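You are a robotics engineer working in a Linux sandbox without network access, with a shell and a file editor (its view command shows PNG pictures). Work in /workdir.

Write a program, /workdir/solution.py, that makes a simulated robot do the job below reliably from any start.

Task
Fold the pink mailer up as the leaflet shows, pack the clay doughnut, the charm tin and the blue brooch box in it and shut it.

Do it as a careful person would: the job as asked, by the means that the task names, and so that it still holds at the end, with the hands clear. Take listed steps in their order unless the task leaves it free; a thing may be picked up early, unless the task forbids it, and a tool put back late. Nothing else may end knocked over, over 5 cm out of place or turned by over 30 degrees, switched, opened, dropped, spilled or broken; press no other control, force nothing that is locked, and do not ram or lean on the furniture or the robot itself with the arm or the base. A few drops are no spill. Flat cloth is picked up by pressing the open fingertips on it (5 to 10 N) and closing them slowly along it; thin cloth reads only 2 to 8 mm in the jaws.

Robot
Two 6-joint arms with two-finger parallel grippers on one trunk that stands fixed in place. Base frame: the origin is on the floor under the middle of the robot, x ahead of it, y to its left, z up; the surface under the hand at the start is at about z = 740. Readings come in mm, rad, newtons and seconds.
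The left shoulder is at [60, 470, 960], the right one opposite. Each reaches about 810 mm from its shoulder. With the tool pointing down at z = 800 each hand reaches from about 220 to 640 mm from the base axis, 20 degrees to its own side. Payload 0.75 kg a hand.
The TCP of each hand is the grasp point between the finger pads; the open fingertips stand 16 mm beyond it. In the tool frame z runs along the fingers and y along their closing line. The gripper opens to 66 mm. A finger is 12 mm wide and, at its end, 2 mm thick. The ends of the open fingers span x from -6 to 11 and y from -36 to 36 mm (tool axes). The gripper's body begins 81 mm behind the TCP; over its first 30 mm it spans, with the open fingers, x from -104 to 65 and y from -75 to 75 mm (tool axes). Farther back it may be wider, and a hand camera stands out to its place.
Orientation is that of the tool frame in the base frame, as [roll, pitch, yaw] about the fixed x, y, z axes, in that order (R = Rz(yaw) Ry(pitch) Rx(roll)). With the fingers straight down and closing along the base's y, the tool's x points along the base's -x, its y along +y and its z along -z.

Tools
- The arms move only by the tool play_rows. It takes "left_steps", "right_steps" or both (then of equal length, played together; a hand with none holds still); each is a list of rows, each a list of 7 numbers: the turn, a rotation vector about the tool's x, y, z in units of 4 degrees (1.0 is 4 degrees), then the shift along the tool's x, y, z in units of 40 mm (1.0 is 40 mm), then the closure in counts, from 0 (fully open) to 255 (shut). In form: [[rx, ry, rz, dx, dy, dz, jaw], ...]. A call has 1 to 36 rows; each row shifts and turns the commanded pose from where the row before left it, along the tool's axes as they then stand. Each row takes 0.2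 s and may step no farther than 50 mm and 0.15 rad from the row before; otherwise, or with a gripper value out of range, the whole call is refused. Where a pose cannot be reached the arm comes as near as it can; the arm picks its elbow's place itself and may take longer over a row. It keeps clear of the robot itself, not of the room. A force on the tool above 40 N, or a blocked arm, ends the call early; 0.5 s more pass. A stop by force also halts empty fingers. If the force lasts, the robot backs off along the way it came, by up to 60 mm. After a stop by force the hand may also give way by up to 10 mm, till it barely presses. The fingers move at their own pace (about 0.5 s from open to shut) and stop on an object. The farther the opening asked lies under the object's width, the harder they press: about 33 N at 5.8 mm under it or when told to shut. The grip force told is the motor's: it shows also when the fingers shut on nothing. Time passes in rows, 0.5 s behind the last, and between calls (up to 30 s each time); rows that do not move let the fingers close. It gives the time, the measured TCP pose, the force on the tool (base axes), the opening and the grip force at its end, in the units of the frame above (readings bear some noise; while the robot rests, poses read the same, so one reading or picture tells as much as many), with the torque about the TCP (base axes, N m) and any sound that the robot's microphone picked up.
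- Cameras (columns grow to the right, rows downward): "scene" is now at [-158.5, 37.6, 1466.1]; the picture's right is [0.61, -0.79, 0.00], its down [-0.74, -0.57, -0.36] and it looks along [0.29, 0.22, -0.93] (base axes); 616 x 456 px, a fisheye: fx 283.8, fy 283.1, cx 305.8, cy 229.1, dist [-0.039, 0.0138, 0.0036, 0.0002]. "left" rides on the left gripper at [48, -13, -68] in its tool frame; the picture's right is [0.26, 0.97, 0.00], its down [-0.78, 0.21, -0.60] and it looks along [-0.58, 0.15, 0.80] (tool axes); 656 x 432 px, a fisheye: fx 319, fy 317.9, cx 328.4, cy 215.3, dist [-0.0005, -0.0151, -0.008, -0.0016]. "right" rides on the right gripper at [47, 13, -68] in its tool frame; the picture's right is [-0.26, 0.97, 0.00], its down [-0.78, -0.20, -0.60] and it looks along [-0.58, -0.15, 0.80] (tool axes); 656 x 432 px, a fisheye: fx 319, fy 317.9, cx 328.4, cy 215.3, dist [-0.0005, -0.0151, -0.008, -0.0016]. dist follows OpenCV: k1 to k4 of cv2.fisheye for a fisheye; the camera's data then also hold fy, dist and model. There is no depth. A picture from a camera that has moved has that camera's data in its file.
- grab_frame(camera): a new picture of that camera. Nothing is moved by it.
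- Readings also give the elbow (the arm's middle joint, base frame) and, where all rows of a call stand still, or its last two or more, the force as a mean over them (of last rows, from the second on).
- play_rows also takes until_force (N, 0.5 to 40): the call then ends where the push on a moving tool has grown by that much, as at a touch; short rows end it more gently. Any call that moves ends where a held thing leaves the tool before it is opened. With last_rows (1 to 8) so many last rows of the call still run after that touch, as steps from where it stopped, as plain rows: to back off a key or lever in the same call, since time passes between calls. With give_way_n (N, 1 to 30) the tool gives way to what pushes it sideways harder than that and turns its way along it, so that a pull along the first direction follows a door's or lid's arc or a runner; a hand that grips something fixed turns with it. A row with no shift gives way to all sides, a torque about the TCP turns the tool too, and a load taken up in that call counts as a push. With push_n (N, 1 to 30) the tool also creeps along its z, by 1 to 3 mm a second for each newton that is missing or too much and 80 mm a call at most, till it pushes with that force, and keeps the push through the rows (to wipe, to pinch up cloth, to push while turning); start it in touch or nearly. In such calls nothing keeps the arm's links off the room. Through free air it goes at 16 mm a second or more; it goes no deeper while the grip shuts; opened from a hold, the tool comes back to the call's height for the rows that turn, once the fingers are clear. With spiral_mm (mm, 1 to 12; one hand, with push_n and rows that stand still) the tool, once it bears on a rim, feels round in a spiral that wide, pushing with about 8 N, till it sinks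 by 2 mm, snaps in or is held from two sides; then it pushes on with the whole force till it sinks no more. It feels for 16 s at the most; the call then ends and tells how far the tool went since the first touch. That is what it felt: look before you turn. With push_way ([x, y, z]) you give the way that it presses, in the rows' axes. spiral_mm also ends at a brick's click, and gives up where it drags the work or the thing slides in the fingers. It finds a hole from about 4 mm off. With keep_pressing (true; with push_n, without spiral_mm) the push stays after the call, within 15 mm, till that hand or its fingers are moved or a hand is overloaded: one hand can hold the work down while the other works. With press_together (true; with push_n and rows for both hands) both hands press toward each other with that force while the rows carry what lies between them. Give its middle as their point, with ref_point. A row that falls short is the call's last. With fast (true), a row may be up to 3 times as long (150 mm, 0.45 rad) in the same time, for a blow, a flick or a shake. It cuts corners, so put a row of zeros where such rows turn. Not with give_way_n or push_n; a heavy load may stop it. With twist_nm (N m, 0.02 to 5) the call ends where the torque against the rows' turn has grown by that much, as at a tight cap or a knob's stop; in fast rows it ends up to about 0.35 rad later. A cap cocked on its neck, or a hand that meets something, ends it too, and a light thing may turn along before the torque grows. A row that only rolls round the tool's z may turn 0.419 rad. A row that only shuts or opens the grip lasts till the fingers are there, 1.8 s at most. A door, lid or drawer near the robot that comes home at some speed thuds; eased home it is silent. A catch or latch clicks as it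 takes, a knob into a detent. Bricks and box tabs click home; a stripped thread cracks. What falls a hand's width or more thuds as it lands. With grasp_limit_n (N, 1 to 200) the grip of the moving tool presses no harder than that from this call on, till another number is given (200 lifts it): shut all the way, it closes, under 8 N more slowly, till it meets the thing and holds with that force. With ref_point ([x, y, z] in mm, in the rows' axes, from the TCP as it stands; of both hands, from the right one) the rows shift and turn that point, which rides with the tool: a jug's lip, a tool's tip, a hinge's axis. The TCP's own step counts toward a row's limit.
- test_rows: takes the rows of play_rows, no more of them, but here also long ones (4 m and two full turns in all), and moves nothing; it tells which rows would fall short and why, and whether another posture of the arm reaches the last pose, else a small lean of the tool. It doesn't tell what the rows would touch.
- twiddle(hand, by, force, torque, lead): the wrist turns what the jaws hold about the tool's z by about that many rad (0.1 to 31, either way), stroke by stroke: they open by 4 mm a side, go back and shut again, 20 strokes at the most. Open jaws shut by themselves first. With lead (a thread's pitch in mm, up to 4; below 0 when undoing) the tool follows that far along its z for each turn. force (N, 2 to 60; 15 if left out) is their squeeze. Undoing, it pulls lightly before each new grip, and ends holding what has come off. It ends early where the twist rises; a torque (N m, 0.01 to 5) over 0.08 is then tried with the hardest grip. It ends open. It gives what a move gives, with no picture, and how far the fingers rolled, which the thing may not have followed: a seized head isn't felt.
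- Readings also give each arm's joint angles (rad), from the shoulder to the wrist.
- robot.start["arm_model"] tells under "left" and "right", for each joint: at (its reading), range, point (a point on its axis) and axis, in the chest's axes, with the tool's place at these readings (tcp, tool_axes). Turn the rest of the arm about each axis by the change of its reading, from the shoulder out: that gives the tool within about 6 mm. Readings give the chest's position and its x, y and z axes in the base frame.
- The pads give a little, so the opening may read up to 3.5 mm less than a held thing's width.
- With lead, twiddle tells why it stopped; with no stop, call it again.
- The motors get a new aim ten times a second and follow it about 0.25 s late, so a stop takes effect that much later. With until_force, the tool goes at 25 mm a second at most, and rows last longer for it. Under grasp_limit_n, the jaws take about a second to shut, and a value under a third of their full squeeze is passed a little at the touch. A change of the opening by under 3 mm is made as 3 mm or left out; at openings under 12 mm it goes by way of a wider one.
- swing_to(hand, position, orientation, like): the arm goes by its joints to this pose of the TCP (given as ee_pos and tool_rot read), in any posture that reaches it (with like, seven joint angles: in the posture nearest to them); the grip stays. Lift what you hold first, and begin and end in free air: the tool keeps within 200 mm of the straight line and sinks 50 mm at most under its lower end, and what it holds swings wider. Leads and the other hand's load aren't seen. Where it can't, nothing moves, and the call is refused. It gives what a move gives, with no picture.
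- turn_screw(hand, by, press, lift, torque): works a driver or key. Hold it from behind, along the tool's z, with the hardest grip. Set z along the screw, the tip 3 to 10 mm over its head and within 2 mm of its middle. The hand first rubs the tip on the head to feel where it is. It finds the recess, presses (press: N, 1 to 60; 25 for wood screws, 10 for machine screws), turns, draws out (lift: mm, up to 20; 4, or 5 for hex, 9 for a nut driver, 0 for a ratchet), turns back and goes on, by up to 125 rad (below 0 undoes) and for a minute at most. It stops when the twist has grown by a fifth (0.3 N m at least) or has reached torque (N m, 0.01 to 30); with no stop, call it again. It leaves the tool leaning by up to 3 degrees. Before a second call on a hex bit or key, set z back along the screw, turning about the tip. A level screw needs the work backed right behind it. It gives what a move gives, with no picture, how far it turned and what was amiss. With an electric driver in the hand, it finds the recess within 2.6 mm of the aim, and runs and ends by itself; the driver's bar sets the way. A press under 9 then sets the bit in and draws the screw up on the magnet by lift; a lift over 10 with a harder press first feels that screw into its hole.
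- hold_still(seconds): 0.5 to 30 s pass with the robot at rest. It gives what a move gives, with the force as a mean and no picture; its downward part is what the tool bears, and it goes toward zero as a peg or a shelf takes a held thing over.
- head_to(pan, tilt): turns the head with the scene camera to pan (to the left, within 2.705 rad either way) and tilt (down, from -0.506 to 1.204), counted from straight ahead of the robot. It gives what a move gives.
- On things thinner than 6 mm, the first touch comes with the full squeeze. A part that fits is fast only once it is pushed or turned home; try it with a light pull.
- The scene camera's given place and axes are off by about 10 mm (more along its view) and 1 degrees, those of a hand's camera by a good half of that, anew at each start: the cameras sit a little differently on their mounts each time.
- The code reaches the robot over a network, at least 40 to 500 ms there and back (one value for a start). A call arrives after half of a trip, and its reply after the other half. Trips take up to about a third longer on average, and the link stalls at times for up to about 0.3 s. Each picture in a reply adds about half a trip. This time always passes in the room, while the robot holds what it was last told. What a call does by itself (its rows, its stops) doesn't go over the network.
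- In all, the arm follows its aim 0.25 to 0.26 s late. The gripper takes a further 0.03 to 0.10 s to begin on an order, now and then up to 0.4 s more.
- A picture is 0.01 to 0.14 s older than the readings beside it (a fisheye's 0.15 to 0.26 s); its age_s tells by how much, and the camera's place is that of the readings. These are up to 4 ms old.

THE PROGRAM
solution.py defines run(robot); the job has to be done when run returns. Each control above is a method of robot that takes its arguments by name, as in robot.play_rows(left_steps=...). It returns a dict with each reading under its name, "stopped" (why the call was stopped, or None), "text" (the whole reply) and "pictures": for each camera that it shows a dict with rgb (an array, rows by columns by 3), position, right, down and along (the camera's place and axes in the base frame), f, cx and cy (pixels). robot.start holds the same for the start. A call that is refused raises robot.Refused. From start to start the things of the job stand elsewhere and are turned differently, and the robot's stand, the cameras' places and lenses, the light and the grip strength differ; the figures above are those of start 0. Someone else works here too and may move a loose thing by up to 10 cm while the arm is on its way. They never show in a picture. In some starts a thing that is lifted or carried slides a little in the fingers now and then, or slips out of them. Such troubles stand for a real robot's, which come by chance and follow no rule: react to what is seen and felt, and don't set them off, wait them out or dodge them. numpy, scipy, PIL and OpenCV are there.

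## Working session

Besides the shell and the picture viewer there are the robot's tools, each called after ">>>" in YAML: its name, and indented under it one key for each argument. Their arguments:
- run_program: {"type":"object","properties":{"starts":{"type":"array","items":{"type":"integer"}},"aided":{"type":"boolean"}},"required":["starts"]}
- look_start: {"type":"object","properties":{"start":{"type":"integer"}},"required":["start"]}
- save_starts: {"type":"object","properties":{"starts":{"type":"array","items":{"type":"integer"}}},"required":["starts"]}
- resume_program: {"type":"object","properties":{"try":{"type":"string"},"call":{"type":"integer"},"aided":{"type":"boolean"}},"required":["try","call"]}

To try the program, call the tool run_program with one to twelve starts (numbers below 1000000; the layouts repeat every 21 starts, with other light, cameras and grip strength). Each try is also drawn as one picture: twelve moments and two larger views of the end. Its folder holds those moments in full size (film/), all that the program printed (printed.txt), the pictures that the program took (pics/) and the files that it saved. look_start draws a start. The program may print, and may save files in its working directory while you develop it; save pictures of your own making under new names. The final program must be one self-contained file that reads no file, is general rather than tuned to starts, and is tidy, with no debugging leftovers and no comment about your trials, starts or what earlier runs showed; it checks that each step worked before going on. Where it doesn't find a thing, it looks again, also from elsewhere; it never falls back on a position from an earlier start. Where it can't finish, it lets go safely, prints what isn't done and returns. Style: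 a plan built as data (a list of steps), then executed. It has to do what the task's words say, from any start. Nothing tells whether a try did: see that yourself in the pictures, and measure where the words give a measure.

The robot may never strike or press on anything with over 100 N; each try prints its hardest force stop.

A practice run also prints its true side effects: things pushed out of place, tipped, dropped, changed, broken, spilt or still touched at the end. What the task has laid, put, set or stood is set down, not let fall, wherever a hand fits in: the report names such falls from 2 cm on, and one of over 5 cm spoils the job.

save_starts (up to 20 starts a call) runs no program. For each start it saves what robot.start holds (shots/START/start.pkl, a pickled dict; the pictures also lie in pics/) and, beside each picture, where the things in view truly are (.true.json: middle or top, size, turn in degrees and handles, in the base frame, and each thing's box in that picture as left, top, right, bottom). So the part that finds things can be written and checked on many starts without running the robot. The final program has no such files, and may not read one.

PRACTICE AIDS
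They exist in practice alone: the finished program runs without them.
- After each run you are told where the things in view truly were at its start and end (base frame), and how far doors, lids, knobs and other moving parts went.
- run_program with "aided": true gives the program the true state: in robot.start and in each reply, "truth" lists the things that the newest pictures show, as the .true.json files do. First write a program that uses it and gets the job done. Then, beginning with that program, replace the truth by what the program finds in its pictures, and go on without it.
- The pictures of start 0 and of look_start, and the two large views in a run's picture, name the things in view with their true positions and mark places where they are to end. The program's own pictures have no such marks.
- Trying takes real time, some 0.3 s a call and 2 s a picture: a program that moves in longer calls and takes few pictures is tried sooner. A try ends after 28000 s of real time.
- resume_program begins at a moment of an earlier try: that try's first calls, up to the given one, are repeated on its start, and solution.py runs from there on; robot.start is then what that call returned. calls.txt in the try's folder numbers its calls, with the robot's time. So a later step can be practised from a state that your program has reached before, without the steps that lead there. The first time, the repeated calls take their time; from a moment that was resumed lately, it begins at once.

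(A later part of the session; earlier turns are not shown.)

```bash
cd /workdir; cat src/c_vision.py src/d_rig.py
```

```text
# ---------------------------------------------------------------- pictures

class Picture:
    """A fisheye picture with its lens model."""

    def __init__(self, data):
        self.rgb = cv2.GaussianBlur(np.asarray(data["rgb"], np.float32), (0, 0), 0.8)
        self.focal = np.array([data["f"], data["fy"]])
        self.centre = np.array([data["cx"], data["cy"]])
        self.dist = np.r_[np.asarray(data["dist"])[::-1], 1]
        u, _, v = np.linalg.svd(np.c_[data["right"], data["down"], data["along"]])
        self.told = pose(data["position"], u @ v)

    def project(self, eye, points):
        p = carry(inverse(eye), points)
        radius = np.hypot(p[..., 0], p[..., 1]) + 1e-9
        angle = np.arctan2(radius, p[..., 2])
        bent = angle * np.polyval(self.dist, np.minimum(angle, 1.3) ** 2)
        return self.centre + self.focal * p[..., :2] * (bent / radius)[..., None]

    def rays(self, eye, pixels):
        p = (np.asarray(pixels, float) - self.centre) / self.focal
        bent = angle = np.linalg.norm(p, axis=-1, keepdims=True) + 1e-9
        for _ in range(8):
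            angle = bent / np.polyval(self.dist, np.minimum(angle, 1.3) ** 2)
        return np.concatenate([np.sin(angle) * p / bent, np.cos(angle)], -1) @ eye[:3, :3].T

    def sample(self, pixels):
        return cv2.remap(self.rgb, pixels.astype(np.float32), None, cv2.INTER_LINEAR)

    def across(self, eye, points, tangents, outward):
        """Where edge points lie in the picture, and the picture's direction across the edge."""
        pixels = self.project(eye, points)
        across = unit((self.project(eye, points + 0.5 * tangents) - pixels)[:, ::-1] * (1, -1))
        sign = ((self.project(eye, points + 0.5 * outward) - pixels) * across).sum(1)
        return pixels, across * np.where(sign < 0, -1, 1)[:, None]


def rose(rgb):
    """How far a colour leans to magenta; about zero for wood and for all greys."""
    return rgb @ np.array([0.67, -1, 0.33], np.float32)


def pinkness(rgb):
    return rose(rgb) / (rgb.max(-1) + 1)


def find_blank_edges(picture, eye, points, normals, reach):
    pixels, across = picture.across(eye, points, np.cross(Z, normals), normals)
    steps = np.arange(-reach - 4, reach + 4.01, 0.5)
    strip = picture.sample(pixels[:, None] + across[:, None] * steps[:, None])
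    pink, light, tint = pinkness(strip), strip.max(-1), rose(strip)
    lit = light > 0.4 * np.percentile(light, 90)
    if lit.sum() < 100:
        return np.zeros(len(points), bool), pixels, across
    low, high = np.percentile(pink[lit], [15, 85])
    middle = (low + high) / 2
    fall = np.maximum(tint[:, 7:-9] - tint[:, 9:-7], 0)
    rated = fall * (lit[:, :-16] & lit[:, 16:] & (pink[:, :-16] > middle + 0.02) & (pink[:, 16:] < middle - 0.02))
    weight = fall ** 2 * (np.abs(np.arange(fall.shape[1]) - rated.argmax(1)[:, None]) <= 3)
    shift = (weight * steps[8:-8]).sum(1) / (weight.sum(1) + 1e-9)
    return rated.max(1) > 3, pixels + across * shift[:, None], across


def sight_blank(picture, eye, reaches):
    """The camera's pose over the flat blank and its covariance, from a guess; None if it isn't seen."""
    points, normals = blank_rim()
    for reach in reaches:
        seen, pixels, across = find_blank_edges(picture, eye, points, normals, reach)
        if seen.sum() < 60:
            return None

        def misses(six):
            miss = (picture.project(eye @ nudge(six), points[seen]) - pixels[seen]) * across[seen]
            return np.r_[miss.sum(1), six * reach * np.repeat([0.005, 0.001], 3)]

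        fit = least_squares(misses, np.zeros(6), loss="cauchy", f_scale=reach / 6, x_scale=np.repeat([1, 5], 3))
        eye = eye @ nudge(fit.x)
    if (np.abs(fit.fun) < 0.7).mean() < 0.75:
        return None
    return eye, 0.5 * np.linalg.inv(fit.jac.T @ fit.jac)


def finger_outline(opening):
    """Points on the open fingers' outline as the hand's camera sees it: place, tangent, outward."""
    rows = []
    for start, tangent, outward, lengths in (
            ((-2.2, 0.07, 15.4), (-0.355, 0.098, -1), (-1, -1, 0), np.arange(3, 52, 3)),
            ((-2.2, 0.07, 15.4), (1, 0, 0), (0, -1, 1), np.arange(2.5, 8, 1.25)),
            ((7.8, 1.77, 15.4), (0.198, 0.444, -1), (1, 1, 0), np.arange(3, 34, 2))):
        for flip in ((1, 1, 1), (1, -1, 1)):
            rows += [np.array([start + n * np.array(tangent) + Y * opening / 2, tangent, outward]) * flip
                     for n in lengths]
    return np.moveaxis(np.array(rows), 1, 0)


def find_finger_edges(picture, mount, opening, reach):
    points, tangents, outward = finger_outline(opening)
    pixels, across = picture.across(mount, points, tangents, outward)
    steps = np.arange(-reach - 0.5, reach + 0.6, 0.5)
    light = picture.sample(pixels[:, None] + across[:, None] * steps[:, None]).max(-1)
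    rise = np.maximum(light[:, 2:] - light[:, :-2], 0)
    weight = rise ** 2 * (np.abs(np.arange(rise.shape[1]) - rise.argmax(1)[:, None]) <= 3)
    shift = (weight * steps[1:-1]).sum(1) / (weight.sum(1) + 1e-9)
    seen = rise.max(1) > 12
    return points[seen], (pixels + across * shift[:, None])[seen], across[seen]


def plan_view(picture, eye, height, cell):
    """The picture laid onto the level plane at that height, and each cell's place."""
    x, y = np.meshgrid(np.arange(60, 820, cell), np.arange(-520, 640, cell), indexing="ij")
    places = np.stack([x, y, np.full(x.shape, TABLE + height)], -1)
    return picture.sample(picture.project(eye, places)), places


def search_blank(picture, eye, cell=4.0):
    """Match the blank's shape at all places and angles in the pink parts of a picture."""
    view, places = plan_view(picture, eye, CARD, cell)
    lit = view.max(-1) > 0.55 * np.percentile(view.max(-1), 70)
    pink = pinkness(view)
    evidence = (np.clip((pink - np.median(pink[lit]) - 0.08) / 0.05, -1, 1) * lit).astype(np.float32)
    half = int(280 / cell)
    evidence = np.pad(evidence, half)
    best = (-np.inf, None)
    for degrees in range(-180, 180, 3):
        shape = np.zeros((2 * half + 1,) * 2, np.float32)
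        for *_, outline in PANELS.values():
            corners = outline @ turn(Z * np.radians(degrees))[:2, :2].T / cell + half
            cv2.fillPoly(shape, [np.round(corners[:, ::-1]).astype(np.int32)], 1)
        score = cv2.matchTemplate(evidence, shape, cv2.TM_CCORR) / shape.sum()
        peak = np.unravel_index(score.argmax(), score.shape)
        if score[peak] > best[0]:
            best = (score[peak], on_table(*places[peak][:2], degrees))
    return best[1] if best[0] > 0.35 else None


# ---------------------------------------------------------------- moving the soft arms

STIFFNESS = np.array([48.0, 265, 227, 78, 37, 10.4])            # N m per rad
SAG = np.array([0, 8, -3, 0, 5, 0]) / 1000                      # rad by which a joint rests off its aim
FRICTION = np.array([1.8, 14, 7.5, 3, 4, 3]) / 1000             # rad by which a moving joint trails
CALIBRATION_SPREAD = np.array([10, 10, 10, 40, 40, 50, 5, 5, 2, 9, 8, 11, 10, 10, 10.0])


class Aim:
    """Where the fingertips are to be: their pose, the opening, and the force that they exert."""

    def __init__(self, tip, opening=None, force=(0, 0, 0)):
        self.tip, self.opening, self.force = tip, opening, np.asarray(force, float)


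class Arm:
    """One arm: its calibration, and the commands that make up for its friction and softness."""

    def __init__(self, hand, start):
        self.hand = hand
        self.calibration = np.zeros(15)     # joint offsets, shift of the base, nudge of the camera
        self.sag, self.trail = SAG.copy(), np.zeros(6)
        self.read(start)
        self.told_mount = inverse(self.reading) @ Picture(start["pictures"][hand]).told
        self.aim = Aim(self.tip, OPEN)
        self.command = self.reading

    def read(self, reply):
        axes = Rotation.from_euler("xyz", reply[self.hand + "_tool_rot"]).as_matrix()
        self.reading = pose(reply[self.hand + "_ee_pos"], axes)
        self.motors = joints(self.hand, self.reading)
        self.opening = reply[self.hand + "_grip_width"]
        self.force = np.array(reply[self.hand + "_wrist_force"])

    def tool(self, motors, calibration):
        return pose(calibration[6:9]) @ forward(self.hand, motors + calibration[:6] / 1000)

    def mount(self, calibration):
        return pose(calibration[9:12]) @ self.told_mount @ nudge(np.r_[0, 0, 0, calibration[12:]])

    @property
    def tip(self):
        return self.tool(self.motors, self.calibration) @ pose(TIP)

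    @property
    def eye(self):
        return self.tool(self.motors, self.calibration) @ self.mount(self.calibration)

    @property
    def miss(self):
        return self.tip[:3, 3] - self.aim.tip[:3, 3]

    def motors_for(self, tip):
        return joints(self.hand, pose(-self.calibration[6:9]) @ tip @ pose(-TIP)) - self.calibration[:6] / 1000

    def leg(self, a, b):
        """The straight way from aim a to aim b, rolling the way that the wrist allows: its length and turn too."""
        za, zb = a.tip[:3, 2], b.tip[:3, 2]
        swing = unit(np.cross(za, zb)) * np.arccos(np.clip(za @ zb, -1, 1))
        roll = turn_of((turn(swing) @ a.tip[:3, :3]).T @ b.tip[:3, :3])[2]
        wrist = (self.motors_for(b.tip) - self.motors_for(a.tip))[5]
        roll += 2 * np.pi * np.round((wrist - roll) / (2 * np.pi))
        shift = b.tip[:3, 3] - a.tip[:3, 3]

        def part(t):
            tip = pose(a.tip[:3, 3] + t * shift, turn(t * swing) @ a.tip[:3, :3] @ turn(Z * t * roll))
            return Aim(tip, b.opening, a.force + t * (b.force - a.force))

        return part, np.linalg.norm(shift), np.hypot(np.linalg.norm(swing), roll)

    def row(self, aim, motors_before):
        """The row that takes the fingertips to the aim, and the motors' angles there."""
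        motors = self.motors_for(aim.tip)
        self.trail = np.clip(self.trail + (motors - motors_before) / 0.0015, -1, 1)
        tcp, points, axes = chain(self.hand, motors)
        torque = np.cross(axes, carry(tcp, TIP) - points) @ aim.force / 1000
        wanted = forward(self.hand, motors - self.sag + self.trail * FRICTION + torque / STIFFNESS)
        step = inverse(self.command) @ wanted
        rotation, shift = turn_of(step), step[:3, 3]
        rotation = rotation * min(1, 0.148 / (np.linalg.norm(rotation) + 1e-9))
        shift = shift * min(1, 49 / (np.linalg.norm(shift) + 1e-9))
        self.command, self.aim = self.command @ pose(shift, turn(rotation)), aim
        jaw = int(round(255 * np.clip(1 - aim.opening / OPEN, 0, 1)))
        return [*map(float, np.degrees(rotation) / 4), *map(float, shift / 40), jaw], motors

    def learn_sag(self, gain):
        error = self.motors - self.motors_for(self.aim.tip)
        self.sag = np.clip(self.sag + gain * error * (np.abs(self.trail) > 0.99), SAG - 0.02, SAG + 0.02)


class Rig:
    """Both arms and the cameras."""

    def __init__(self, robot):
        self.robot = robot
        self.arms = {hand: Arm(hand, robot.start) for hand in SIDE}
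        self.heard = ""

    def take(self, reply):
        for arm in self.arms.values():
            arm.read(reply)
        return reply

    def swing(self, hand, tip):
        """Go by the joints to a pose, which also makes the commanded pose known."""
        arm = self.arms[hand]
        motors = arm.motors_for(tip)
        tcp = forward(hand, motors)
        like = np.insert(motors * np.where([1, 0, 0, 1, 0, 1], -SIDE[hand], 1), 2, 0)
        self.take(self.robot.swing_to(hand=hand, position=tcp[:3, 3].tolist(), like=like.tolist(),
                                      orientation=Rotation.from_matrix(tcp[:3, :3]).as_euler("xyz").tolist()))
        arm.command, arm.aim, arm.trail = tcp, Aim(arm.tip, arm.aim.opening), np.zeros(6)

    def move(self, ways, speed=150.0, free=True, **options):
        """Take each hand through its aims, in step with the other, at speed mm per second."""
        ways = {hand: [self.arms[hand].aim] + (way if isinstance(way, list) else [way]) for hand, way in ways.items()}
        aims = {hand: [] for hand in ways}
        for index in range(1, max(map(len, ways.values()))):
            legs = {}
            for hand, way in ways.items():
                a, b = way[min(index, len(way)) - 1], way[min(index, len(way) - 1)]
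                b.opening = a.opening if b.opening is None else b.opening
                legs[hand] = self.arms[hand].leg(a, b)
            count = max(int(np.ceil(max(1, length / (0.2 * speed), angle / 0.125))) for _, length, angle in legs.values())
            for hand, (part, _, _) in legs.items():
                aims[hand] += [part((n + 1) / count) for n in range(count)]
        total = len(next(iter(aims.values())))
        for batch in np.array_split(np.arange(total), -(-total // 36)):
            steps = {}
            for hand in aims:
                arm, rows = self.arms[hand], []
                motors = arm.motors if total == 1 else arm.motors_for(arm.aim.tip)
                for n in batch:
                    row, motors = arm.row(aims[hand][n], motors)
                    rows.append(row)
                steps[hand + "_steps"] = rows
            reply = self.take(self.robot.play_rows(**steps, **options))
            if reply["stopped"]:
                for arm in self.arms.values():
                    arm.command, arm.aim = arm.reading, Aim(arm.tip, arm.aim.opening)
                raise Trouble("a move was stopped: " + reply["stopped"])
        if free:
            for hand in aims:
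                self.arms[hand].learn_sag(0.5)

    def settle(self, *hands, tolerance=1.2, tries=4):
        """Correct hands in free air until they are where they were sent."""
        for _ in range(tries):
            off = [hand for hand in hands if np.linalg.norm(self.arms[hand].miss) > tolerance]
            if not off:
                return
            self.move({hand: self.arms[hand].aim for hand in off})

    def picture(self, camera):
        return Picture(self.robot.grab_frame(camera=camera)["pictures"][camera])

    def rest(self, seconds=0.5):
        self.take(self.robot.hold_still(seconds=seconds))


# ---------------------------------------------------------------- calibration on the flat blank

class Survey:
    """Finds the arms' joint offsets and the cameras' mounts from sightings of the flat blank."""

    def __init__(self, arms, place):
        self.arms = arms
        self.places = [place]
        self.sightings, self.finger_pictures, self.fingers = [], {}, {}

    def add(self, hand, picture):
        arm = self.arms[hand]
        sighting = sight_blank(picture, inverse(self.places[-1]) @ arm.eye, (50, 35, 22, 14, 8, 5, 3))
        if sighting is None:
            return False
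        eye, covariance = sighting
        weight = np.linalg.cholesky(np.linalg.inv(covariance + np.diag([0.09] * 3 + [2.5] * 3))).T
        self.sightings.append((hand, arm.motors, len(self.places) - 1, inverse(eye), weight))
        if arm.opening > OPEN - 3:
            self.finger_pictures[hand] = picture, arm.opening
        return True

    def add_fingers(self):
        for reach in (12, 4):
            for hand, (picture, opening) in self.finger_pictures.items():
                arm = self.arms[hand]
                self.fingers[hand] = picture, *find_finger_edges(picture, arm.mount(arm.calibration), opening, reach)
            self.solve()

    def solve(self):
        def unpack(v):
            return dict(zip(SIDE, v[:30].reshape(2, 15))), [on_table(*place) for place in v[30:].reshape(-1, 3)]

        def misses(v):
            calibrations, places = unpack(v)
            parts = [c / CALIBRATION_SPREAD for c in calibrations.values()] + [(v - guess)[30:] / 100]
            for hand, motors, index, seen, weight in self.sightings:
                arm, c = self.arms[hand], calibrations[hand]
                parts.append(weight @ nudge_of(seen @ inverse(places[index]) @ arm.tool(motors, c) @ arm.mount(c)))
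            for hand, (picture, points, pixels, across) in self.fingers.items():
                mount = self.arms[hand].mount(calibrations[hand])
                parts.append(((picture.project(mount, points) - pixels) * across).sum(1) / 2)
            return np.concatenate(parts)

        guess = np.concatenate([arm.calibration for arm in self.arms.values()]
                               + [[*place[:2, 3], heading(place)] for place in self.places])
        fit = least_squares(misses, guess, loss="soft_l1", f_scale=3, x_scale="jac", max_nfev=15)
        calibrations, self.places = unpack(fit.x)
        for hand, arm in self.arms.items():
            motors = arm.motors_for(arm.aim.tip)
            arm.calibration = calibrations[hand]
            arm.aim.tip = arm.tool(motors, arm.calibration) @ pose(TIP)
        return np.sqrt(np.mean(fit.fun ** 2))
```

```bash
cd /workdir; cat src/e_job.py dev/dbg.py build.py dev/s1.py dev/s2.py dev/s3.py
```

```text
# ---------------------------------------------------------------- the job

WORKPLACE = on_table(320, 0, 0)


def attitude(hand, lean=0.0, toward=0.0, roll=0.0):
    """Tool axes, given for the left hand and mirrored for the right one.

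    With no lean and roll the fingers point down and close along y, the camera on the robot's side.
    They are rolled about the vertical, then leant so that they point toward that bearing.
    """
    s = SIDE[hand]
    tilt = turn(np.radians(lean) * np.array([sin(s * toward), -cos(s * toward), 0]))
    return tilt @ turn(Z * np.radians(s * roll)) @ np.diag([-1.0, 1, -1])


class Job:
    def __init__(self, robot):
        self.rig = Rig(robot)
        self.arms = self.rig.arms
        self.place = None
        self.survey = None

    def at(self, hand, point, axes, opening=None, force=(0, 0, 0), finger=0):
        """An aim in the mailer's frame, given for the left hand and mirrored for the right one."""
        flip = np.array([1, SIDE[hand], 1])
        offset = pose(-finger * SIDE[hand] * Y * (opening or 0) / 2)
        tip = self.place @ pose(flip * point, attitude(hand, *axes)) @ offset
        return Aim(tip, opening, self.place[:3, :3] @ (flip * force))

    def park(self):
        for hand in SIDE:
            self.rig.swing(hand, pose((260, 400 * SIDE[hand], 1000), attitude(hand, roll=-40)))

    def find_blank(self):
        self.rig.take(self.rig.robot.head_to(pan=0.0, tilt=0.85))
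        picture = self.rig.picture("scene")
        self.place = search_blank(picture, picture.told)
        if self.place is None:
            raise Trouble("the flat mailer is not in sight")
        self.survey = Survey(self.arms, self.place)

    def sight(self, *hands):
        self.rig.rest()
        seen = [self.survey.add(hand, self.rig.picture(hand)) for hand in hands]
        self.survey.solve()
        self.place = self.survey.places[-1]
        return all(seen)


# ---- development harness
import pickle, time, base64, zlib, traceback
np.set_printoptions(precision=1, suppress=True, linewidth=220)
LOG=[]; REC=[]
def log(*a): LOG.append(' '.join(str(x) for x in a))
TN={'front wall':'front','back wall':'back','lid':'lid','tuck flap':'tuck'}
for _h in ('left','right'):
    for _a,_b in (('front ear','front ear'),('back ear','back ear'),('lid wing','wing'),('outer wall','outer'),('wall top','top'),('inner wall','inner')): TN[_h+' '+_a]=_h+' '+_b
def short(n): return n.replace('left ','L').replace('right ','R').replace('front ear','fe').replace('back ear','be').replace('outer','o').replace('inner','i').replace('top','t').replace('wing','w')
def fmt(f,lim=0.6): return ' '.join(f'{short(k)}={f[k]:.0f}' for k in CREASES if k in f and abs(f[k])>lim)
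class Spy:
    def __init__(s,robot): s.r=robot; s.start=robot.start; s.Refused=robot.Refused; s.n=0; s.job=None; s.folds={}; s.now={}; s.things={}; s.t=0; s.see(robot.start)
    def see(s,rep):
        s.now={}
        for t in rep.get('truth') or []:
            if 'now' in t: s.now[TN[t['name'][12:]]]=t['now']
            else: s.things[t['name']]=t
        s.folds.update(s.now)
    def state(s):
        m=s.things.get('pink mailer')
        return (f"M{[int(v) for v in m['centre']]}a{m['yaw']+90:.0f}"+(f"t{m['tilt']}" if m['tilt'] else '')+' '+fmt(s.now)) if m else ''
    def __getattr__(s,name):
        def call(**kw):
            rep=getattr(s.r,name)(**kw); s.n+=1; s.see(rep); s.t=rep.get('t',s.t); s.name=name; s.kw=kw; s.rep=rep
            REC.append((s.n,name,kw,rep)); return rep
        return call
_take=Rig.take
def take(self,reply):
    _take(self,reply); s=self.robot; o=f'{s.n} t{s.t:.0f}'; B=inverse(s.job.place) if s.job is not None and getattr(s.job,'place',None) is not None else np.eye(4)
    for h,a in self.arms.items():
        if h+'_steps' in s.kw: o+=f" {h[0].upper()}{(B@a.tip)[:3,3]} miss{a.miss} F{a.force.round().astype(int)} w{a.opening:.1f}"
    extra=[f'{k}:{v}' for k,v in reply.items() if 'sound' in k or 'hear' in k or 'short' in k]
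    log(o,s.state(),*extra,reply['stopped'] or ''); return reply
Rig.take=take
def dump(job):
    r=job.rig.robot; job.rig.robot=None; b=pickle.dumps(plain(job)); job.rig.robot=r; return b
def plain(o):
    if isinstance(o,Picture): return None
    if isinstance(o,dict): return {k:plain(v) for k,v in o.items()}
    if type(o) in (list,tuple): return type(o)(plain(v) for v in o)
    if type(o).__name__ in globals() and hasattr(o,'__dict__'): return {'__cls':type(o).__name__,**plain(o.__dict__)}
    return o
def unplain(o):
    if isinstance(o,dict):
        d={k:unplain(v) for k,v in o.items() if k!='__cls'}
        if '__cls' not in o: return d
        x=object.__new__(globals()[o['__cls']]); x.__dict__.update(d); return x
    if type(o) in (list,tuple): return type(o)(unplain(v) for v in o)
    return o
MARKS={}
def mark(job,name): n=job.rig.robot.n; MARKS[name]=(n,dump(job)); log(f'== {name} (call {n})')
def run(robot):
    spy=Spy(robot); t0=time.time()
    if STATE:
        spy.n,b=pickle.loads(zlib.decompress(base64.b64decode(STATE))); job=unplain(pickle.loads(b)); job.rig.robot=spy
        for k,v in Job(spy).__dict__.items() if 'left' in robot.start.get('pictures',{}) and 'right' in robot.start['pictures'] else (): job.__dict__.setdefault(k,v)
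    else: job=Job(spy)
    spy.job=job
    try: script(job)
    except Exception: log(traceback.format_exc())
    mark(job,'end'); log('real',round(time.time()-t0),'cpu',round(time.process_time()))
    open('log.txt','w').write('\n'.join(LOG)+'\n'); pickle.dump(MARKS,open('marks.pkl','wb'))
    for n,name,kw,rep in REC:
        for p in rep.get('pictures',{}).values(): p['rgb']=cv2.imencode('.png',np.asarray(p['rgb']))[1]
    pickle.dump(REC,open('rec.pkl','wb'))
"""build.py script.py [run_dir mark]: dev solution = src/*.py + harness + script (optionally resuming from a mark)."""
import sys,glob,pickle,base64,zlib
s=''.join(open(f).read() for f in sorted(glob.glob('/workdir/src/*.py'))); st=None
if len(sys.argv)>2:
    m=pickle.load(open(sys.argv[2]+'/marks.pkl','rb'))[sys.argv[3]]; st=base64.b64encode(zlib.compress(pickle.dumps(m))).decode(); print('resume at call',m[0])
lib=s+open('/workdir/dev/dbg.py').read()
open('/workdir/dev/lib.py','w').write(lib+'STATE=None\n')
open('/workdir/solution.py','w').write(lib+f'STATE={st!r}\n'+open(sys.argv[1]).read())
compile(open('/workdir/solution.py').read(),'s','exec')
def script(job):
    rig=job.rig
    job.park(); job.find_blank(); log(job.place[:3,3],heading(job.place))
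    for h in SIDE:
        for p,a in (((20,70,190),(0,0,-60)),((0,80,110),(30,-90,-150)),((60,60,110),(25,-130,-20)),((30,90,90),(35,-30,-90))):
            y=np.clip(job.place[1,3]*SIDE[h]+p[1],30,400)*SIDE[h]
            rig.move({h:Aim(pose((job.place[0,3]+p[0],y,TABLE+p[2]),attitude(h,*a)),OPEN)})
            log(job.sight(h),job.arms[h].calibration,job.place[:3,3],heading(job.place))
        rig.move({h:Aim(pose((300,300*SIDE[h],930),attitude(h,0,0,-60)))})
    job.survey.add_fingers(); job.place=job.survey.places[-1]
    for h in SIDE: log(job.arms[h].calibration)
    h='left'; ax=(10,-90,0)
    rig.move({h:[job.at(h,(35,0,100),ax),job.at(h,(35,0,20),(0,0,0))]}); rig.settle(h); ax=(0,0,0)
    rig.move({h:[job.at(h,(35,0,3),ax),job.at(h,(35,0,3),ax,force=(0,0,-6))]},25,False)
    job.place=WORKPLACE
    rig.move({h:job.at(h,(35,0,3),ax,force=(0,0,-6))},40,False)
    rig.move({h:[job.at(h,(35,0,3),ax),job.at(h,(35,0,40),ax)]},50)
    job.survey.places.append(WORKPLACE)
    for p,a in (((20,150,150),(10,-90,-90)),((0,150,60),(45,-90,0)),((0,130,60),(45,-90,-180))):
        rig.move({h:job.at(h,p,a) for h in SIDE}); rig.settle(*SIDE)
        log(job.sight(*SIDE),job.place[:3,3],heading(job.place),job.survey.solve())
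        for h in SIDE: log(job.arms[h].calibration)
    rig.picture('scene'); rig.rest()
    mark(job,'flat')
def script(job):
    rig=job.rig; h,o='left','right'; ao=(25,-90,-90)
    rig.move({o:job.at(o,(0,40,20),ao,0),h:job.at(h,(0,210,50),(15,-90,0),66,finger=1)}); rig.settle(o)
    rig.move({o:[job.at(o,(0,40,3),ao),job.at(o,(0,40,3),ao,force=(0,0,-10))]},25,False)
    for lean,push in ((15,2),(15,4),(35,2),(35,4),(55,2),(55,4)):
        log('---',lean,push)
        A=lambda y,z,f=(0,0,0):job.at(h,(0,y,z),(lean,-90,0),66,f,1)
        rig.move({h:A(208,12)}); rig.settle(h)
        rig.move({h:[A(207,0),A(207,0,(0,0,-1.5))]},25,False)
        rig.move({h:[A(200,0,(0,-1,-1)),A(200,0,(0,-push,-0.5))]},12,False)
        rig.move({h:A(200,5,(0,-push,0))},10,False)
        rig.move({h:A(199,15,(0,-push,0))},10,False); rig.picture(h); log(rig.robot.state())
        rig.move({h:A(212,15)},30,False)
def script(job):
    rig=job.rig; h,o='left','right'; ao=(35,-90,-90)
    rig.move({o:job.at(o,(0,20,20),ao,0),h:job.at(h,(-78,146,50),(35,-90,0),66,finger=1)}); rig.settle(o)
    rig.move({o:[job.at(o,(0,20,6),ao),job.at(o,(0,20,6),ao,force=(0,0,-10))]},25,False)
    def under(A,e):
        rig.move({h:A(e+8,12)}); rig.settle(h,tolerance=2)
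        rig.move({h:[A(e+6,1),A(e+6,1,(0,0,-1))]},25,False)
        rig.move({h:[A(e,1,(0,-1,-1)),A(e,1,(0,-4,-0.5)),A(e,5,(0,-4,0)),A(e-7,12)]},12,False)
    A=lambda y,z,f=(0,0,0):job.at(h,(-78,y,z),(35,-90,0),66,f,1)
    under(A,137.7); rig.picture(h)
    P=lambda a,r=44:A(85+r*cos(a)+1.5*sin(a),1.5+r*sin(a))
    last=15
    for a,hold in ((30,0),(60,0),(90,0),(90,10),(120,0),(145,0)):
        log('--- ear',a,hold)
        rig.move({h:[P(t) for t in np.arange(last,a+1,5)]},60,False)
        if hold: rig.rest(hold)
        rig.move({h:[P(t) for t in np.arange(a,14,-5)]},100,False); rig.rest(1); rig.rest(10)
    rig.picture(h); rig.rest(30)
    rig.move({h:A(160,40)})
    A=lambda y,z,f=(0,0,0):job.at(h,(0,y,z),(35,-90,0),66,f,1)
    rig.move({h:A(208,40)}); under(A,200)
    P=lambda a,r=98:A(88+r*cos(a),1.5+r*sin(a))
    for a in (15,30,45,60,75,90,100): rig.move({h:P(a,100-a/6)},60,False)
    rig.picture(h); rig.picture(o)
    for a in (90,75,60,45,30,15): rig.move({h:P(a,100-a/6)},60,False)
    rig.rest(10); rig.picture(h); rig.picture('scene')
```

```bash
cd /workdir; cat runs/008_start13/log.txt | cut -c1-220; echo; cat runs/009_start13/log.txt | cut -c1-220
```

```text
60 t95 L[  0.6 152.9  61.8] miss[ 0.2 -1.2  2.6] F[ 1  0 -3] w66.0 R[  0.5 -86.1  39.1] miss[ 0.2 -1.3 -0.8] F[-2 -3  3] w0.0 M[340, 17, 742]a-6  
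61 t100 L[  0.1 176.9  60.1] miss[-0.  -1.3  1.5] F[-1  1 -4] w66.0 R[ -0.4 -42.7  19.1] miss[-0.6 -2.6 -0.9] F[-4 -6  2] w0.0 M[340, 17, 742]a-6  
62 t100 R[ -0.2 -40.5  19.7] miss[-0.3 -0.5 -0.3] F[-2 -4  2] w0.0 M[340, 17, 742]a-6  
63 t102 R[  0.6 -39.2   5.7] miss[0.7 0.8 2.7] F[-3 -6 19] w0.0 M[341, 18, 741]a-6  
--- 15 2
64 t103 L[ -1.1 175.5  18.1] miss[-1.2 -0.5 -2.4] F[1 1 2] w66.0 M[341, 18, 741]a-6  
65 t104 L[  0.2 176.1  21.4] miss[ 0.2 -0.1  0.9] F[ 4 -3 -6] w66.0 M[341, 18, 741]a-6  
66 t106 L[ -2.  174.3   9.7] miss[-2.  -0.6  1.2] F[-5  4 13] w66.0 M[341, 18, 741]a-6  
67 t107 L[ -0.5 172.9   9.6] miss[-0.   4.8  1.1] F[-7 11 14] w66.0 M[341, 18, 741]a-6  
68 t108 L[ -0.7 167.7  13. ] miss[-0.7 -0.4 -0.6] F[ 1  2 -5] w66.0 M[341, 18, 741]a-6 Lo=1 
69 t110 L[  0.7 167.   23.4] miss[ 0.7 -0.2 -0.1] F[ 1  2 -5] w66.0 M[341, 18, 741]a-6 Lo=4 Lt=3 Li=3 
M[341, 18, 741]a-6 Lo=4 Lt=3 Li=3
71 t112 L[ -1.5 180.7  22.4] miss[-1.4  0.7 -1.1] F[ 6 -5 -3] w66.0 M[341, 18, 741]a-6 Lt=1 Li=1 
--- 15 4
72 t112 L[ -1.7 177.1  18.1] miss[-1.6  1.2 -2.5] F[-3  4  3] w66.0 M[341, 18, 741]a-6 Lt=1 Li=1 
73 t113 L[  0.2 175.7  21.5] miss[ 0.1 -0.4  1. ] F[ 0  0 -5] w66.0 M[341, 18, 741]a-6 Lt=1 Li=1 
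74 t115 L[ -0.4 174.1   9.5] miss[-0.5 -1.   1. ] F[-6  5  9] w66.0 M[341, 18, 741]a-6 Lt=1 Li=1 
75 t116 L[ -0.6 167.6   9.4] miss[-0.6 -0.5  0.9] F[-2  8  6] w66.0 M[341, 18, 741]a-6 Lt=1 Li=1 
76 t117 L[ -0.8 167.3  12.7] miss[-0.9 -0.8 -0.8] F[ 0  7 -5] w66.0 M[341, 18, 741]a-6 Lo=2 Lt=1 Li=1 
77 t119 L[  0.8 165.8  25.1] miss[ 0.6 -1.4  1.6] F[ 1  5 -4] w66.0 M[341, 18, 741]a-6 Lo=4 Lt=5 Li=4 
M[341, 18, 741]a-6 Lo=4 Lt=5 Li=5
79 t121 L[  0.4 178.5  24.7] miss[ 0.2 -1.6  1.2] F[ 5 -3 -4] w66.0 M[341, 18, 741]a-6 Lt=1 Li=1 
--- 35 2
80 t122 L[ -1.3 181.5  30.4] miss[-1.2  0.6 -0.6] F[1 0 3] w66.0 M[341, 18, 741]a-6 Lt=1 Li=1 
81 t123 L[ -3.  180.2  30.6] miss[-3.1 -0.4 -0.3] F[-3  0  1] w66.0 M[341, 18, 741]a-6 Lt=1 Li=1 
82 t124 L[  0.6 180.   30.8] miss[ 0.5 -1.  -0.2] F[-4  1  3] w66.0 M[341, 18, 741]a-6 Lt=1 Li=1 
83 t125 L[  2.4 180.2  20.5] miss[2.4 0.  1.6] F[-3  4  8] w66.0 M[341, 18, 741]a-6 Lt=1 Li=1 
84 t126 L[  3.6 177.4  20.3] miss[4.  4.  1.4] F[-4 12 12] w66.0 M[341, 18, 741]a-6 Lt=1 Li=1 
85 t128 L[ -0.1 170.9  27.1] miss[-0.3 -2.1  3.1] F[ 4  0 -5] w66.0 M[341, 18, 741]a-6 Lo=4 Lt=2 Li=1 
86 t129 L[ -0.6 169.6  35.4] miss[-0.9 -2.3  1.5] F[ 4  0 -6] w66.0 M[341, 18, 741]a-6 Lo=7 Lt=3 Li=3 
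M[341, 18, 741]a-6 Lo=7 Lt=4 Li=3
88 t131 L[ -0.8 185.6  35.5] miss[-0.8  0.7  1.6] F[ 5 -2 -5] w66.0 M[341, 18, 741]a-6 Lt=1 Li=1 
--- 35 4
89 t132 L[  2.6 182.3  30.9] miss[ 2.7  1.  -0.1] F[-4  2  2] w66.0 M[341, 18, 741]a-6 Lt=1 Li=1 
90 t133 L[  1.8 181.7  30.5] miss[ 1.9  0.6 -0.5] F[ 2  0 -2] w66.0 M[341, 18, 741]a-6 Lt=1 Li=1 
91 t134 L[  0.7 180.9  33. ] miss[ 0.7 -0.2  2.1] F[ 3 -2 -5] w66.0 M[341, 18, 741]a-6 Lt=1 Li=1 
92 t134 L[ -1.6 182.1  30.3] miss[-1.5  1.3 -0.6] F[0 0 2] w66.0 M[341, 18, 741]a-6 Lt=1 Li=1 
93 t135 L[  1.5 181.5  30.8] miss[ 1.6  0.4 -0.2] F[-4  2  3] w66.0 M[341, 18, 741]a-6 Lt=1 Li=1 
94 t137 L[  0.9 180.4  20.3] miss[0.9 0.3 1.3] F[-5  6 12] w66.0 M[341, 18, 741]a-6 Lt=1 Li=1 
95 t138 L[  2.3 177.   20.6] miss[2.7 3.8 1.7] F[-4 10 12] w66.0 M[341, 18, 741]a-6 Lt=1 Li=1 
96 t139 L[ -5.5 164.3  26.6] miss[-6.4 -8.1  2.7] F[ 4 -1 -5] w66.0 M[341, 18, 741]a-6 Lo=6 Lt=3 Li=2 
97 t141 L[ -6.7 163.1  35.9] miss[-7.5 -8.2  1.9] F[ 4 -2 -5] w66.0 M[341, 18, 741]a-6 Lo=9 Lt=5 Li=4 
M[341, 18, 741]a-6 Lo=9 Lt=5 Li=4
99 t143 L[ -2.  183.7  34.8] miss[-2.2 -1.   0.9] F[ 5 -3 -5] w66.0 M[341, 18, 741]a-6 Lt=1 Li=1 
--- 55 2
100 t144 L[ -1.9 190.   36.4] miss[-1.7  1.1 -2.6] F[ 2 -1  2] w66.0 M[341, 18, 741]a-6 Lt=1 Li=1 
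101 t145 L[ -0.5 188.4  39. ] miss[-0.5 -0.6 -0. ] F[-1  0 -4] w66.0 M[341, 18, 741]a-6 Lt=1 Li=1 
102 t146 L[  1.5 188.6  28.6] miss[1.5 0.4 1.5] F[-7  4 10] w65.3 M[341, 18, 741]a-6 Lt=1 Li=1 
103 t148 L[  4.8 184.3  28.7] miss[5.1 2.8 1.6] F[-4 10 11] w65.6 M[341, 18, 741]a-6 Lt=1 Li=1 
104 t149 L[  1.9 180.8  33.4] miss[ 1.9 -0.5  1.4] F[ 5  0 -5] w66.0 M[341, 18, 741]a-6 Lo=1 Li=1 
105 t151 L[ -2.9 174.9  43.3] miss[-3.4 -4.8  1.3] F[ 4 -1 -4] w66.0 M[341, 18, 741]a-6 Li=1 
M[341, 18, 741]a-6 Li=1
107 t152 L[ -0.7 191.   44. ] miss[-0.9 -2.   2. ] F[ 4 -2 -5] w66.0 M[341, 18, 741]a-6 Li=1 
--- 55 4
108 t153 L[  0.8 187.9  38.9] miss[ 0.7 -1.3 -0.2] F[-3  1  3] w66.0 M[341, 18, 741]a-6 Li=1 
109 t154 L[ -0.9 188.9  38.7] miss[-0.9 -0.1 -0.3] F[ 1  0 -6] w66.0 M[341, 18, 741]a-6 Li=1 
110 t155 L[  2.5 188.5  28.3] miss[2.6 0.2 1.3] F[-6  3 10] w64.9 M[341, 18, 741]a-6 Li=1 
111 t157 L[ -1.9 175.6  29.1] miss[-2.4 -5.3  2. ] F[-2  2  4] w66.0 M[341, 18, 741]a-6 Lo=2 Lt=1 Li=1 
112 t158 L[ -5.1 172.9  35.3] miss[-5.9 -7.6  3.2] F[ 4 -1 -6] w66.0 M[341, 18, 741]a-6 Lo=5 Lt=2 Li=2 
113 t160 L[ -6.1 170.3  45.3] miss[-7.1 -9.1  3.2] F[ 4  0 -6] w66.0 M[341, 18, 741]a-6 Lo=9 Lt=4 Li=4 
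M[341, 18, 741]a-6 Lo=9 Lt=4 Li=4
115 t161 L[ -1.  191.4  43.8] miss[-1.2 -1.6  1.8] F[ 4 -2 -6] w66.0 M[341, 18, 741]a-6 Lt=1 Li=1 
== end (call 115)
real 82 cpu 1

60 t95 L[-39.  124.   66.4] miss[-0.3 -0.5  2.1] F[ 5 -2 -3] w66.0 R[  0.2 -76.4  39.2] miss[-0.1 -1.5 -0.7] F[-2 -3  3] w0.0 M[340, 17, 742]a-6  
61 t100 L[-78.4 118.6  70.9] miss[-0.5 -0.3  2. ] F[ 3 -3 -4] w66.0 R[ -0.7 -21.8  19.7] miss[-0.8 -1.7 -0.3] F[-4 -5  3] w0.0 M[340, 17, 742]a-6  
62 t100 R[  0.6 -20.2  19.6] miss[ 0.6 -0.2 -0.4] F[-4 -5  2] w0.0 M[340, 17, 742]a-6  
63 t102 R[ -0.2 -19.6   6.8] miss[-0.2  0.4  0.8] F[-2 -4 16] w0.0 M[341, 18, 741]a-6  
64 t103 L[-80.2 119.   28.6] miss[-2.1  0.5 -2.4] F[-2  3  3] w66.0 M[341, 18, 741]a-6  
65 t104 L[-78.2 118.1  32. ] miss[-0.3 -0.6  1.1] F[ 0 -1 -4] w66.0 M[341, 18, 741]a-6  
66 t105 L[-75.  115.   21.1] miss[ 2.8 -2.   1.2] F[-6  9 15] w66.0 M[341, 18, 741]a-6  
67 t108 L[-76.8 102.2  33.1] miss[ 1.  -1.6  2.2] F[ 0  0 -4] w66.0 M[341, 18, 741]a-5 Lfe=1 
--- ear 30 0
69 t110 L[-76.3  94.3  44.3] miss[ 1.5 -2.6  1.9] F[ 0 -1 -4] w66.0 M[341, 18, 741]a-5 Lfe=1 
70 t111 L[-78.8 101.5  29.8] miss[-0.8  0.7 -2. ] F[-1  1  3] w66.0 M[341, 18, 741]a-5 Lfe=1 
71 t113 M[341, 18, 741]a-5 Lfe=1 
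72 t123 M[341, 18, 741]a-5 Lfe=1 
--- ear 60 0
73 t126 L[-75.9  80.2  59.8] miss[ 1.9 -1.3  1.2] F[ 0  1 -3] w66.0 M[341, 18, 741]a-5 Lfe=1 
74 t129 L[-79.  100.8  31. ] miss[-1.   0.  -0.8] F[1 0 3] w66.0 M[341, 18, 741]a-5 Lfe=1 
75 t130 M[341, 18, 741]a-5 Lfe=1 
76 t141 M[341, 18, 741]a-5 Lfe=1 
--- ear 90 0
77 t145 L[-77.6  59.7  64.7] miss[0.4 0.2 0.3] F[-2  4  3] w66.0 M[341, 18, 741]a-5 Lfe=1 
78 t149 L[-77.9 100.8  31.5] miss[ 0.  -0.1 -0.4] F[ 0 -1  2] w66.0 M[341, 18, 741]a-5 Lfe=1 
79 t150 M[341, 18, 741]a-5 Lfe=1 
80 t161 M[341, 18, 741]a-5 Lfe=1 
--- ear 90 10
81 t165 L[-77.8  57.9  64.8] miss[ 0.1 -1.6  0.4] F[-2  4  2] w66.0 M[341, 18, 741]a-5 Lfe=1 
82 t175 M[341, 19, 741]a-5 Lfe=1 
83 t179 L[-78.   99.9  29.8] miss[-0.1 -1.  -2. ] F[1 0 2] w66.0 M[341, 19, 741]a-5 Lfe=1 
84 t181 M[341, 19, 741]a-5 Lfe=1 
85 t192 M[341, 19, 741]a-5 Lfe=1 
--- ear 120 0
86 t196 L[-79.   35.9  56.9] miss[-1.1 -1.3 -1.6] F[-2  4  2] w66.0 M[341, 19, 741]a-5 Lfe=1 
87 t202 L[-78.7 102.1  30.9] miss[-0.5  1.3 -0.9] F[1 0 1] w66.0 M[341, 19, 741]a-5 Lfe=1 
88 t203 M[341, 19, 741]a-5 Lfe=1 
89 t214 M[341, 19, 741]a-5 Lfe=1 
--- ear 145 0
90 t220 L[-77.5  23.4  43.8] miss[ 0.5  0.6 -1.9] F[-2  3  3] w66.0 M[341, 19, 741]a-5 Lfe=1 
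91 t226 L[-79.  100.8  31.6] miss[-1.   0.1 -0.2] F[ 0 -1  2] w66.0 M[341, 19, 741]a-5 Lfe=1 
92 t228 M[341, 19, 741]a-5 Lfe=1 
93 t238 M[341, 19, 741]a-5 Lfe=1 
95 t269 M[341, 19, 741]a-5 Lfe=1 
96 t270 L[-76.8 131.5  60.8] miss[ 1.1 -1.5  1.9] F[ 4 -4 -4] w66.0 M[341, 19, 741]a-5 Lfe=1 
97 t272 L[ -1.5 181.7  58.1] miss[-1.4  0.9 -0.8] F[-5  2  1] w66.0 M[341, 19, 741]a-5 Lfe=1 
98 t272 L[  0.7 181.2  32.3] miss[0.7 0.1 1.4] F[-4  3  2] w66.0 M[341, 19, 741]a-5 Lfe=1 
99 t274 L[  0.8 178.8  20.3] miss[ 0.8 -0.3  0.4] F[-7  6 13] w65.6 M[341, 19, 741]a-5 Lfe=1 
100 t277 L[  0.2 162.3  30.8] miss[-0.2 -3.7 -0.1] F[ 0  0 -4] w66.0 M[341, 19, 741]a-5 Lfe=1 
101 t278 L[  0.5 154.5  46.6] miss[ 0.4 -0.7  1. ] F[-1  0 -4] w66.0 M[341, 19, 741]a-5 Lfe=1 
102 t279 L[  0.7 143.3  68.7] miss[ 0.7 -0.   0.7] F[-1  0 -4] w66.0 M[341, 19, 741]a-5 Lfe=1 
103 t280 L[  1.8 125.9  86.3] miss[ 1.7 -0.7  0.5] F[ 0  0 -5] w66.0 M[341, 19, 741]a-5 Lfe=1 
104 t281 L[  0.9 105.   98.2] miss[ 0.8 -1.  -0.2] F[-1 -1 -4] w66.0 M[341, 19, 741]a-5 Lfe=1 
105 t283 L[  1.5  83.3 103.2] miss[ 1.4 -0.5 -1.7] F[-2  2  2] w66.0 M[341, 19, 741]a-5 Lfe=1 
106 t284 L[ -0.4  60.4 102.2] miss[-0.4 -0.5 -3.3] F[-4  4  1] w66.0 M[341, 19, 741]a-5 Lfe=1 
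107 t285 L[-0.7 46.3 99.1] miss[-0.7 -0.1 -3.4] F[-4  5  2] w66.0 M[341, 19, 741]a-5 Lfe=1 
110 t286 L[ -1.   59.9 103.5] miss[-1.1 -0.9 -1.9] F[ 4 -5 -2] w66.0 M[341, 19, 741]a-5 Lfe=1 
111 t287 L[  0.4  83.1 103.7] miss[ 0.3 -0.6 -1.2] F[ 5 -5 -4] w66.0 M[341, 19, 741]a-5 Lfe=1 
112 t288 L[ -0.5 104.5  99.2] miss[-0.7 -1.4  0.8] F[ 5 -4 -3] w66.0 M[341, 19, 741]a-5 Lfe=1 
113 t289 L[ -0.1 126.   84.7] miss[-0.1 -0.4 -1.1] F[0 0 3] w66.0 M[341, 19, 741]a-5 Lfe=1 
114 t290 L[ -1.4 142.8  65.1] miss[-1.5 -0.3 -2.8] F[ 1 -1  3] w66.0 M[341, 19, 741]a-5 Lfe=1 
115 t292 L[ -1.6 155.3  43.5] miss[-1.6  0.3 -2.2] F[2 0 2] w66.0 M[341, 19, 741]a-5 Lfe=1 
116 t302 M[341, 19, 741]a-5 Lfe=1 
== end (call 118)
real 220 cpu 1
```

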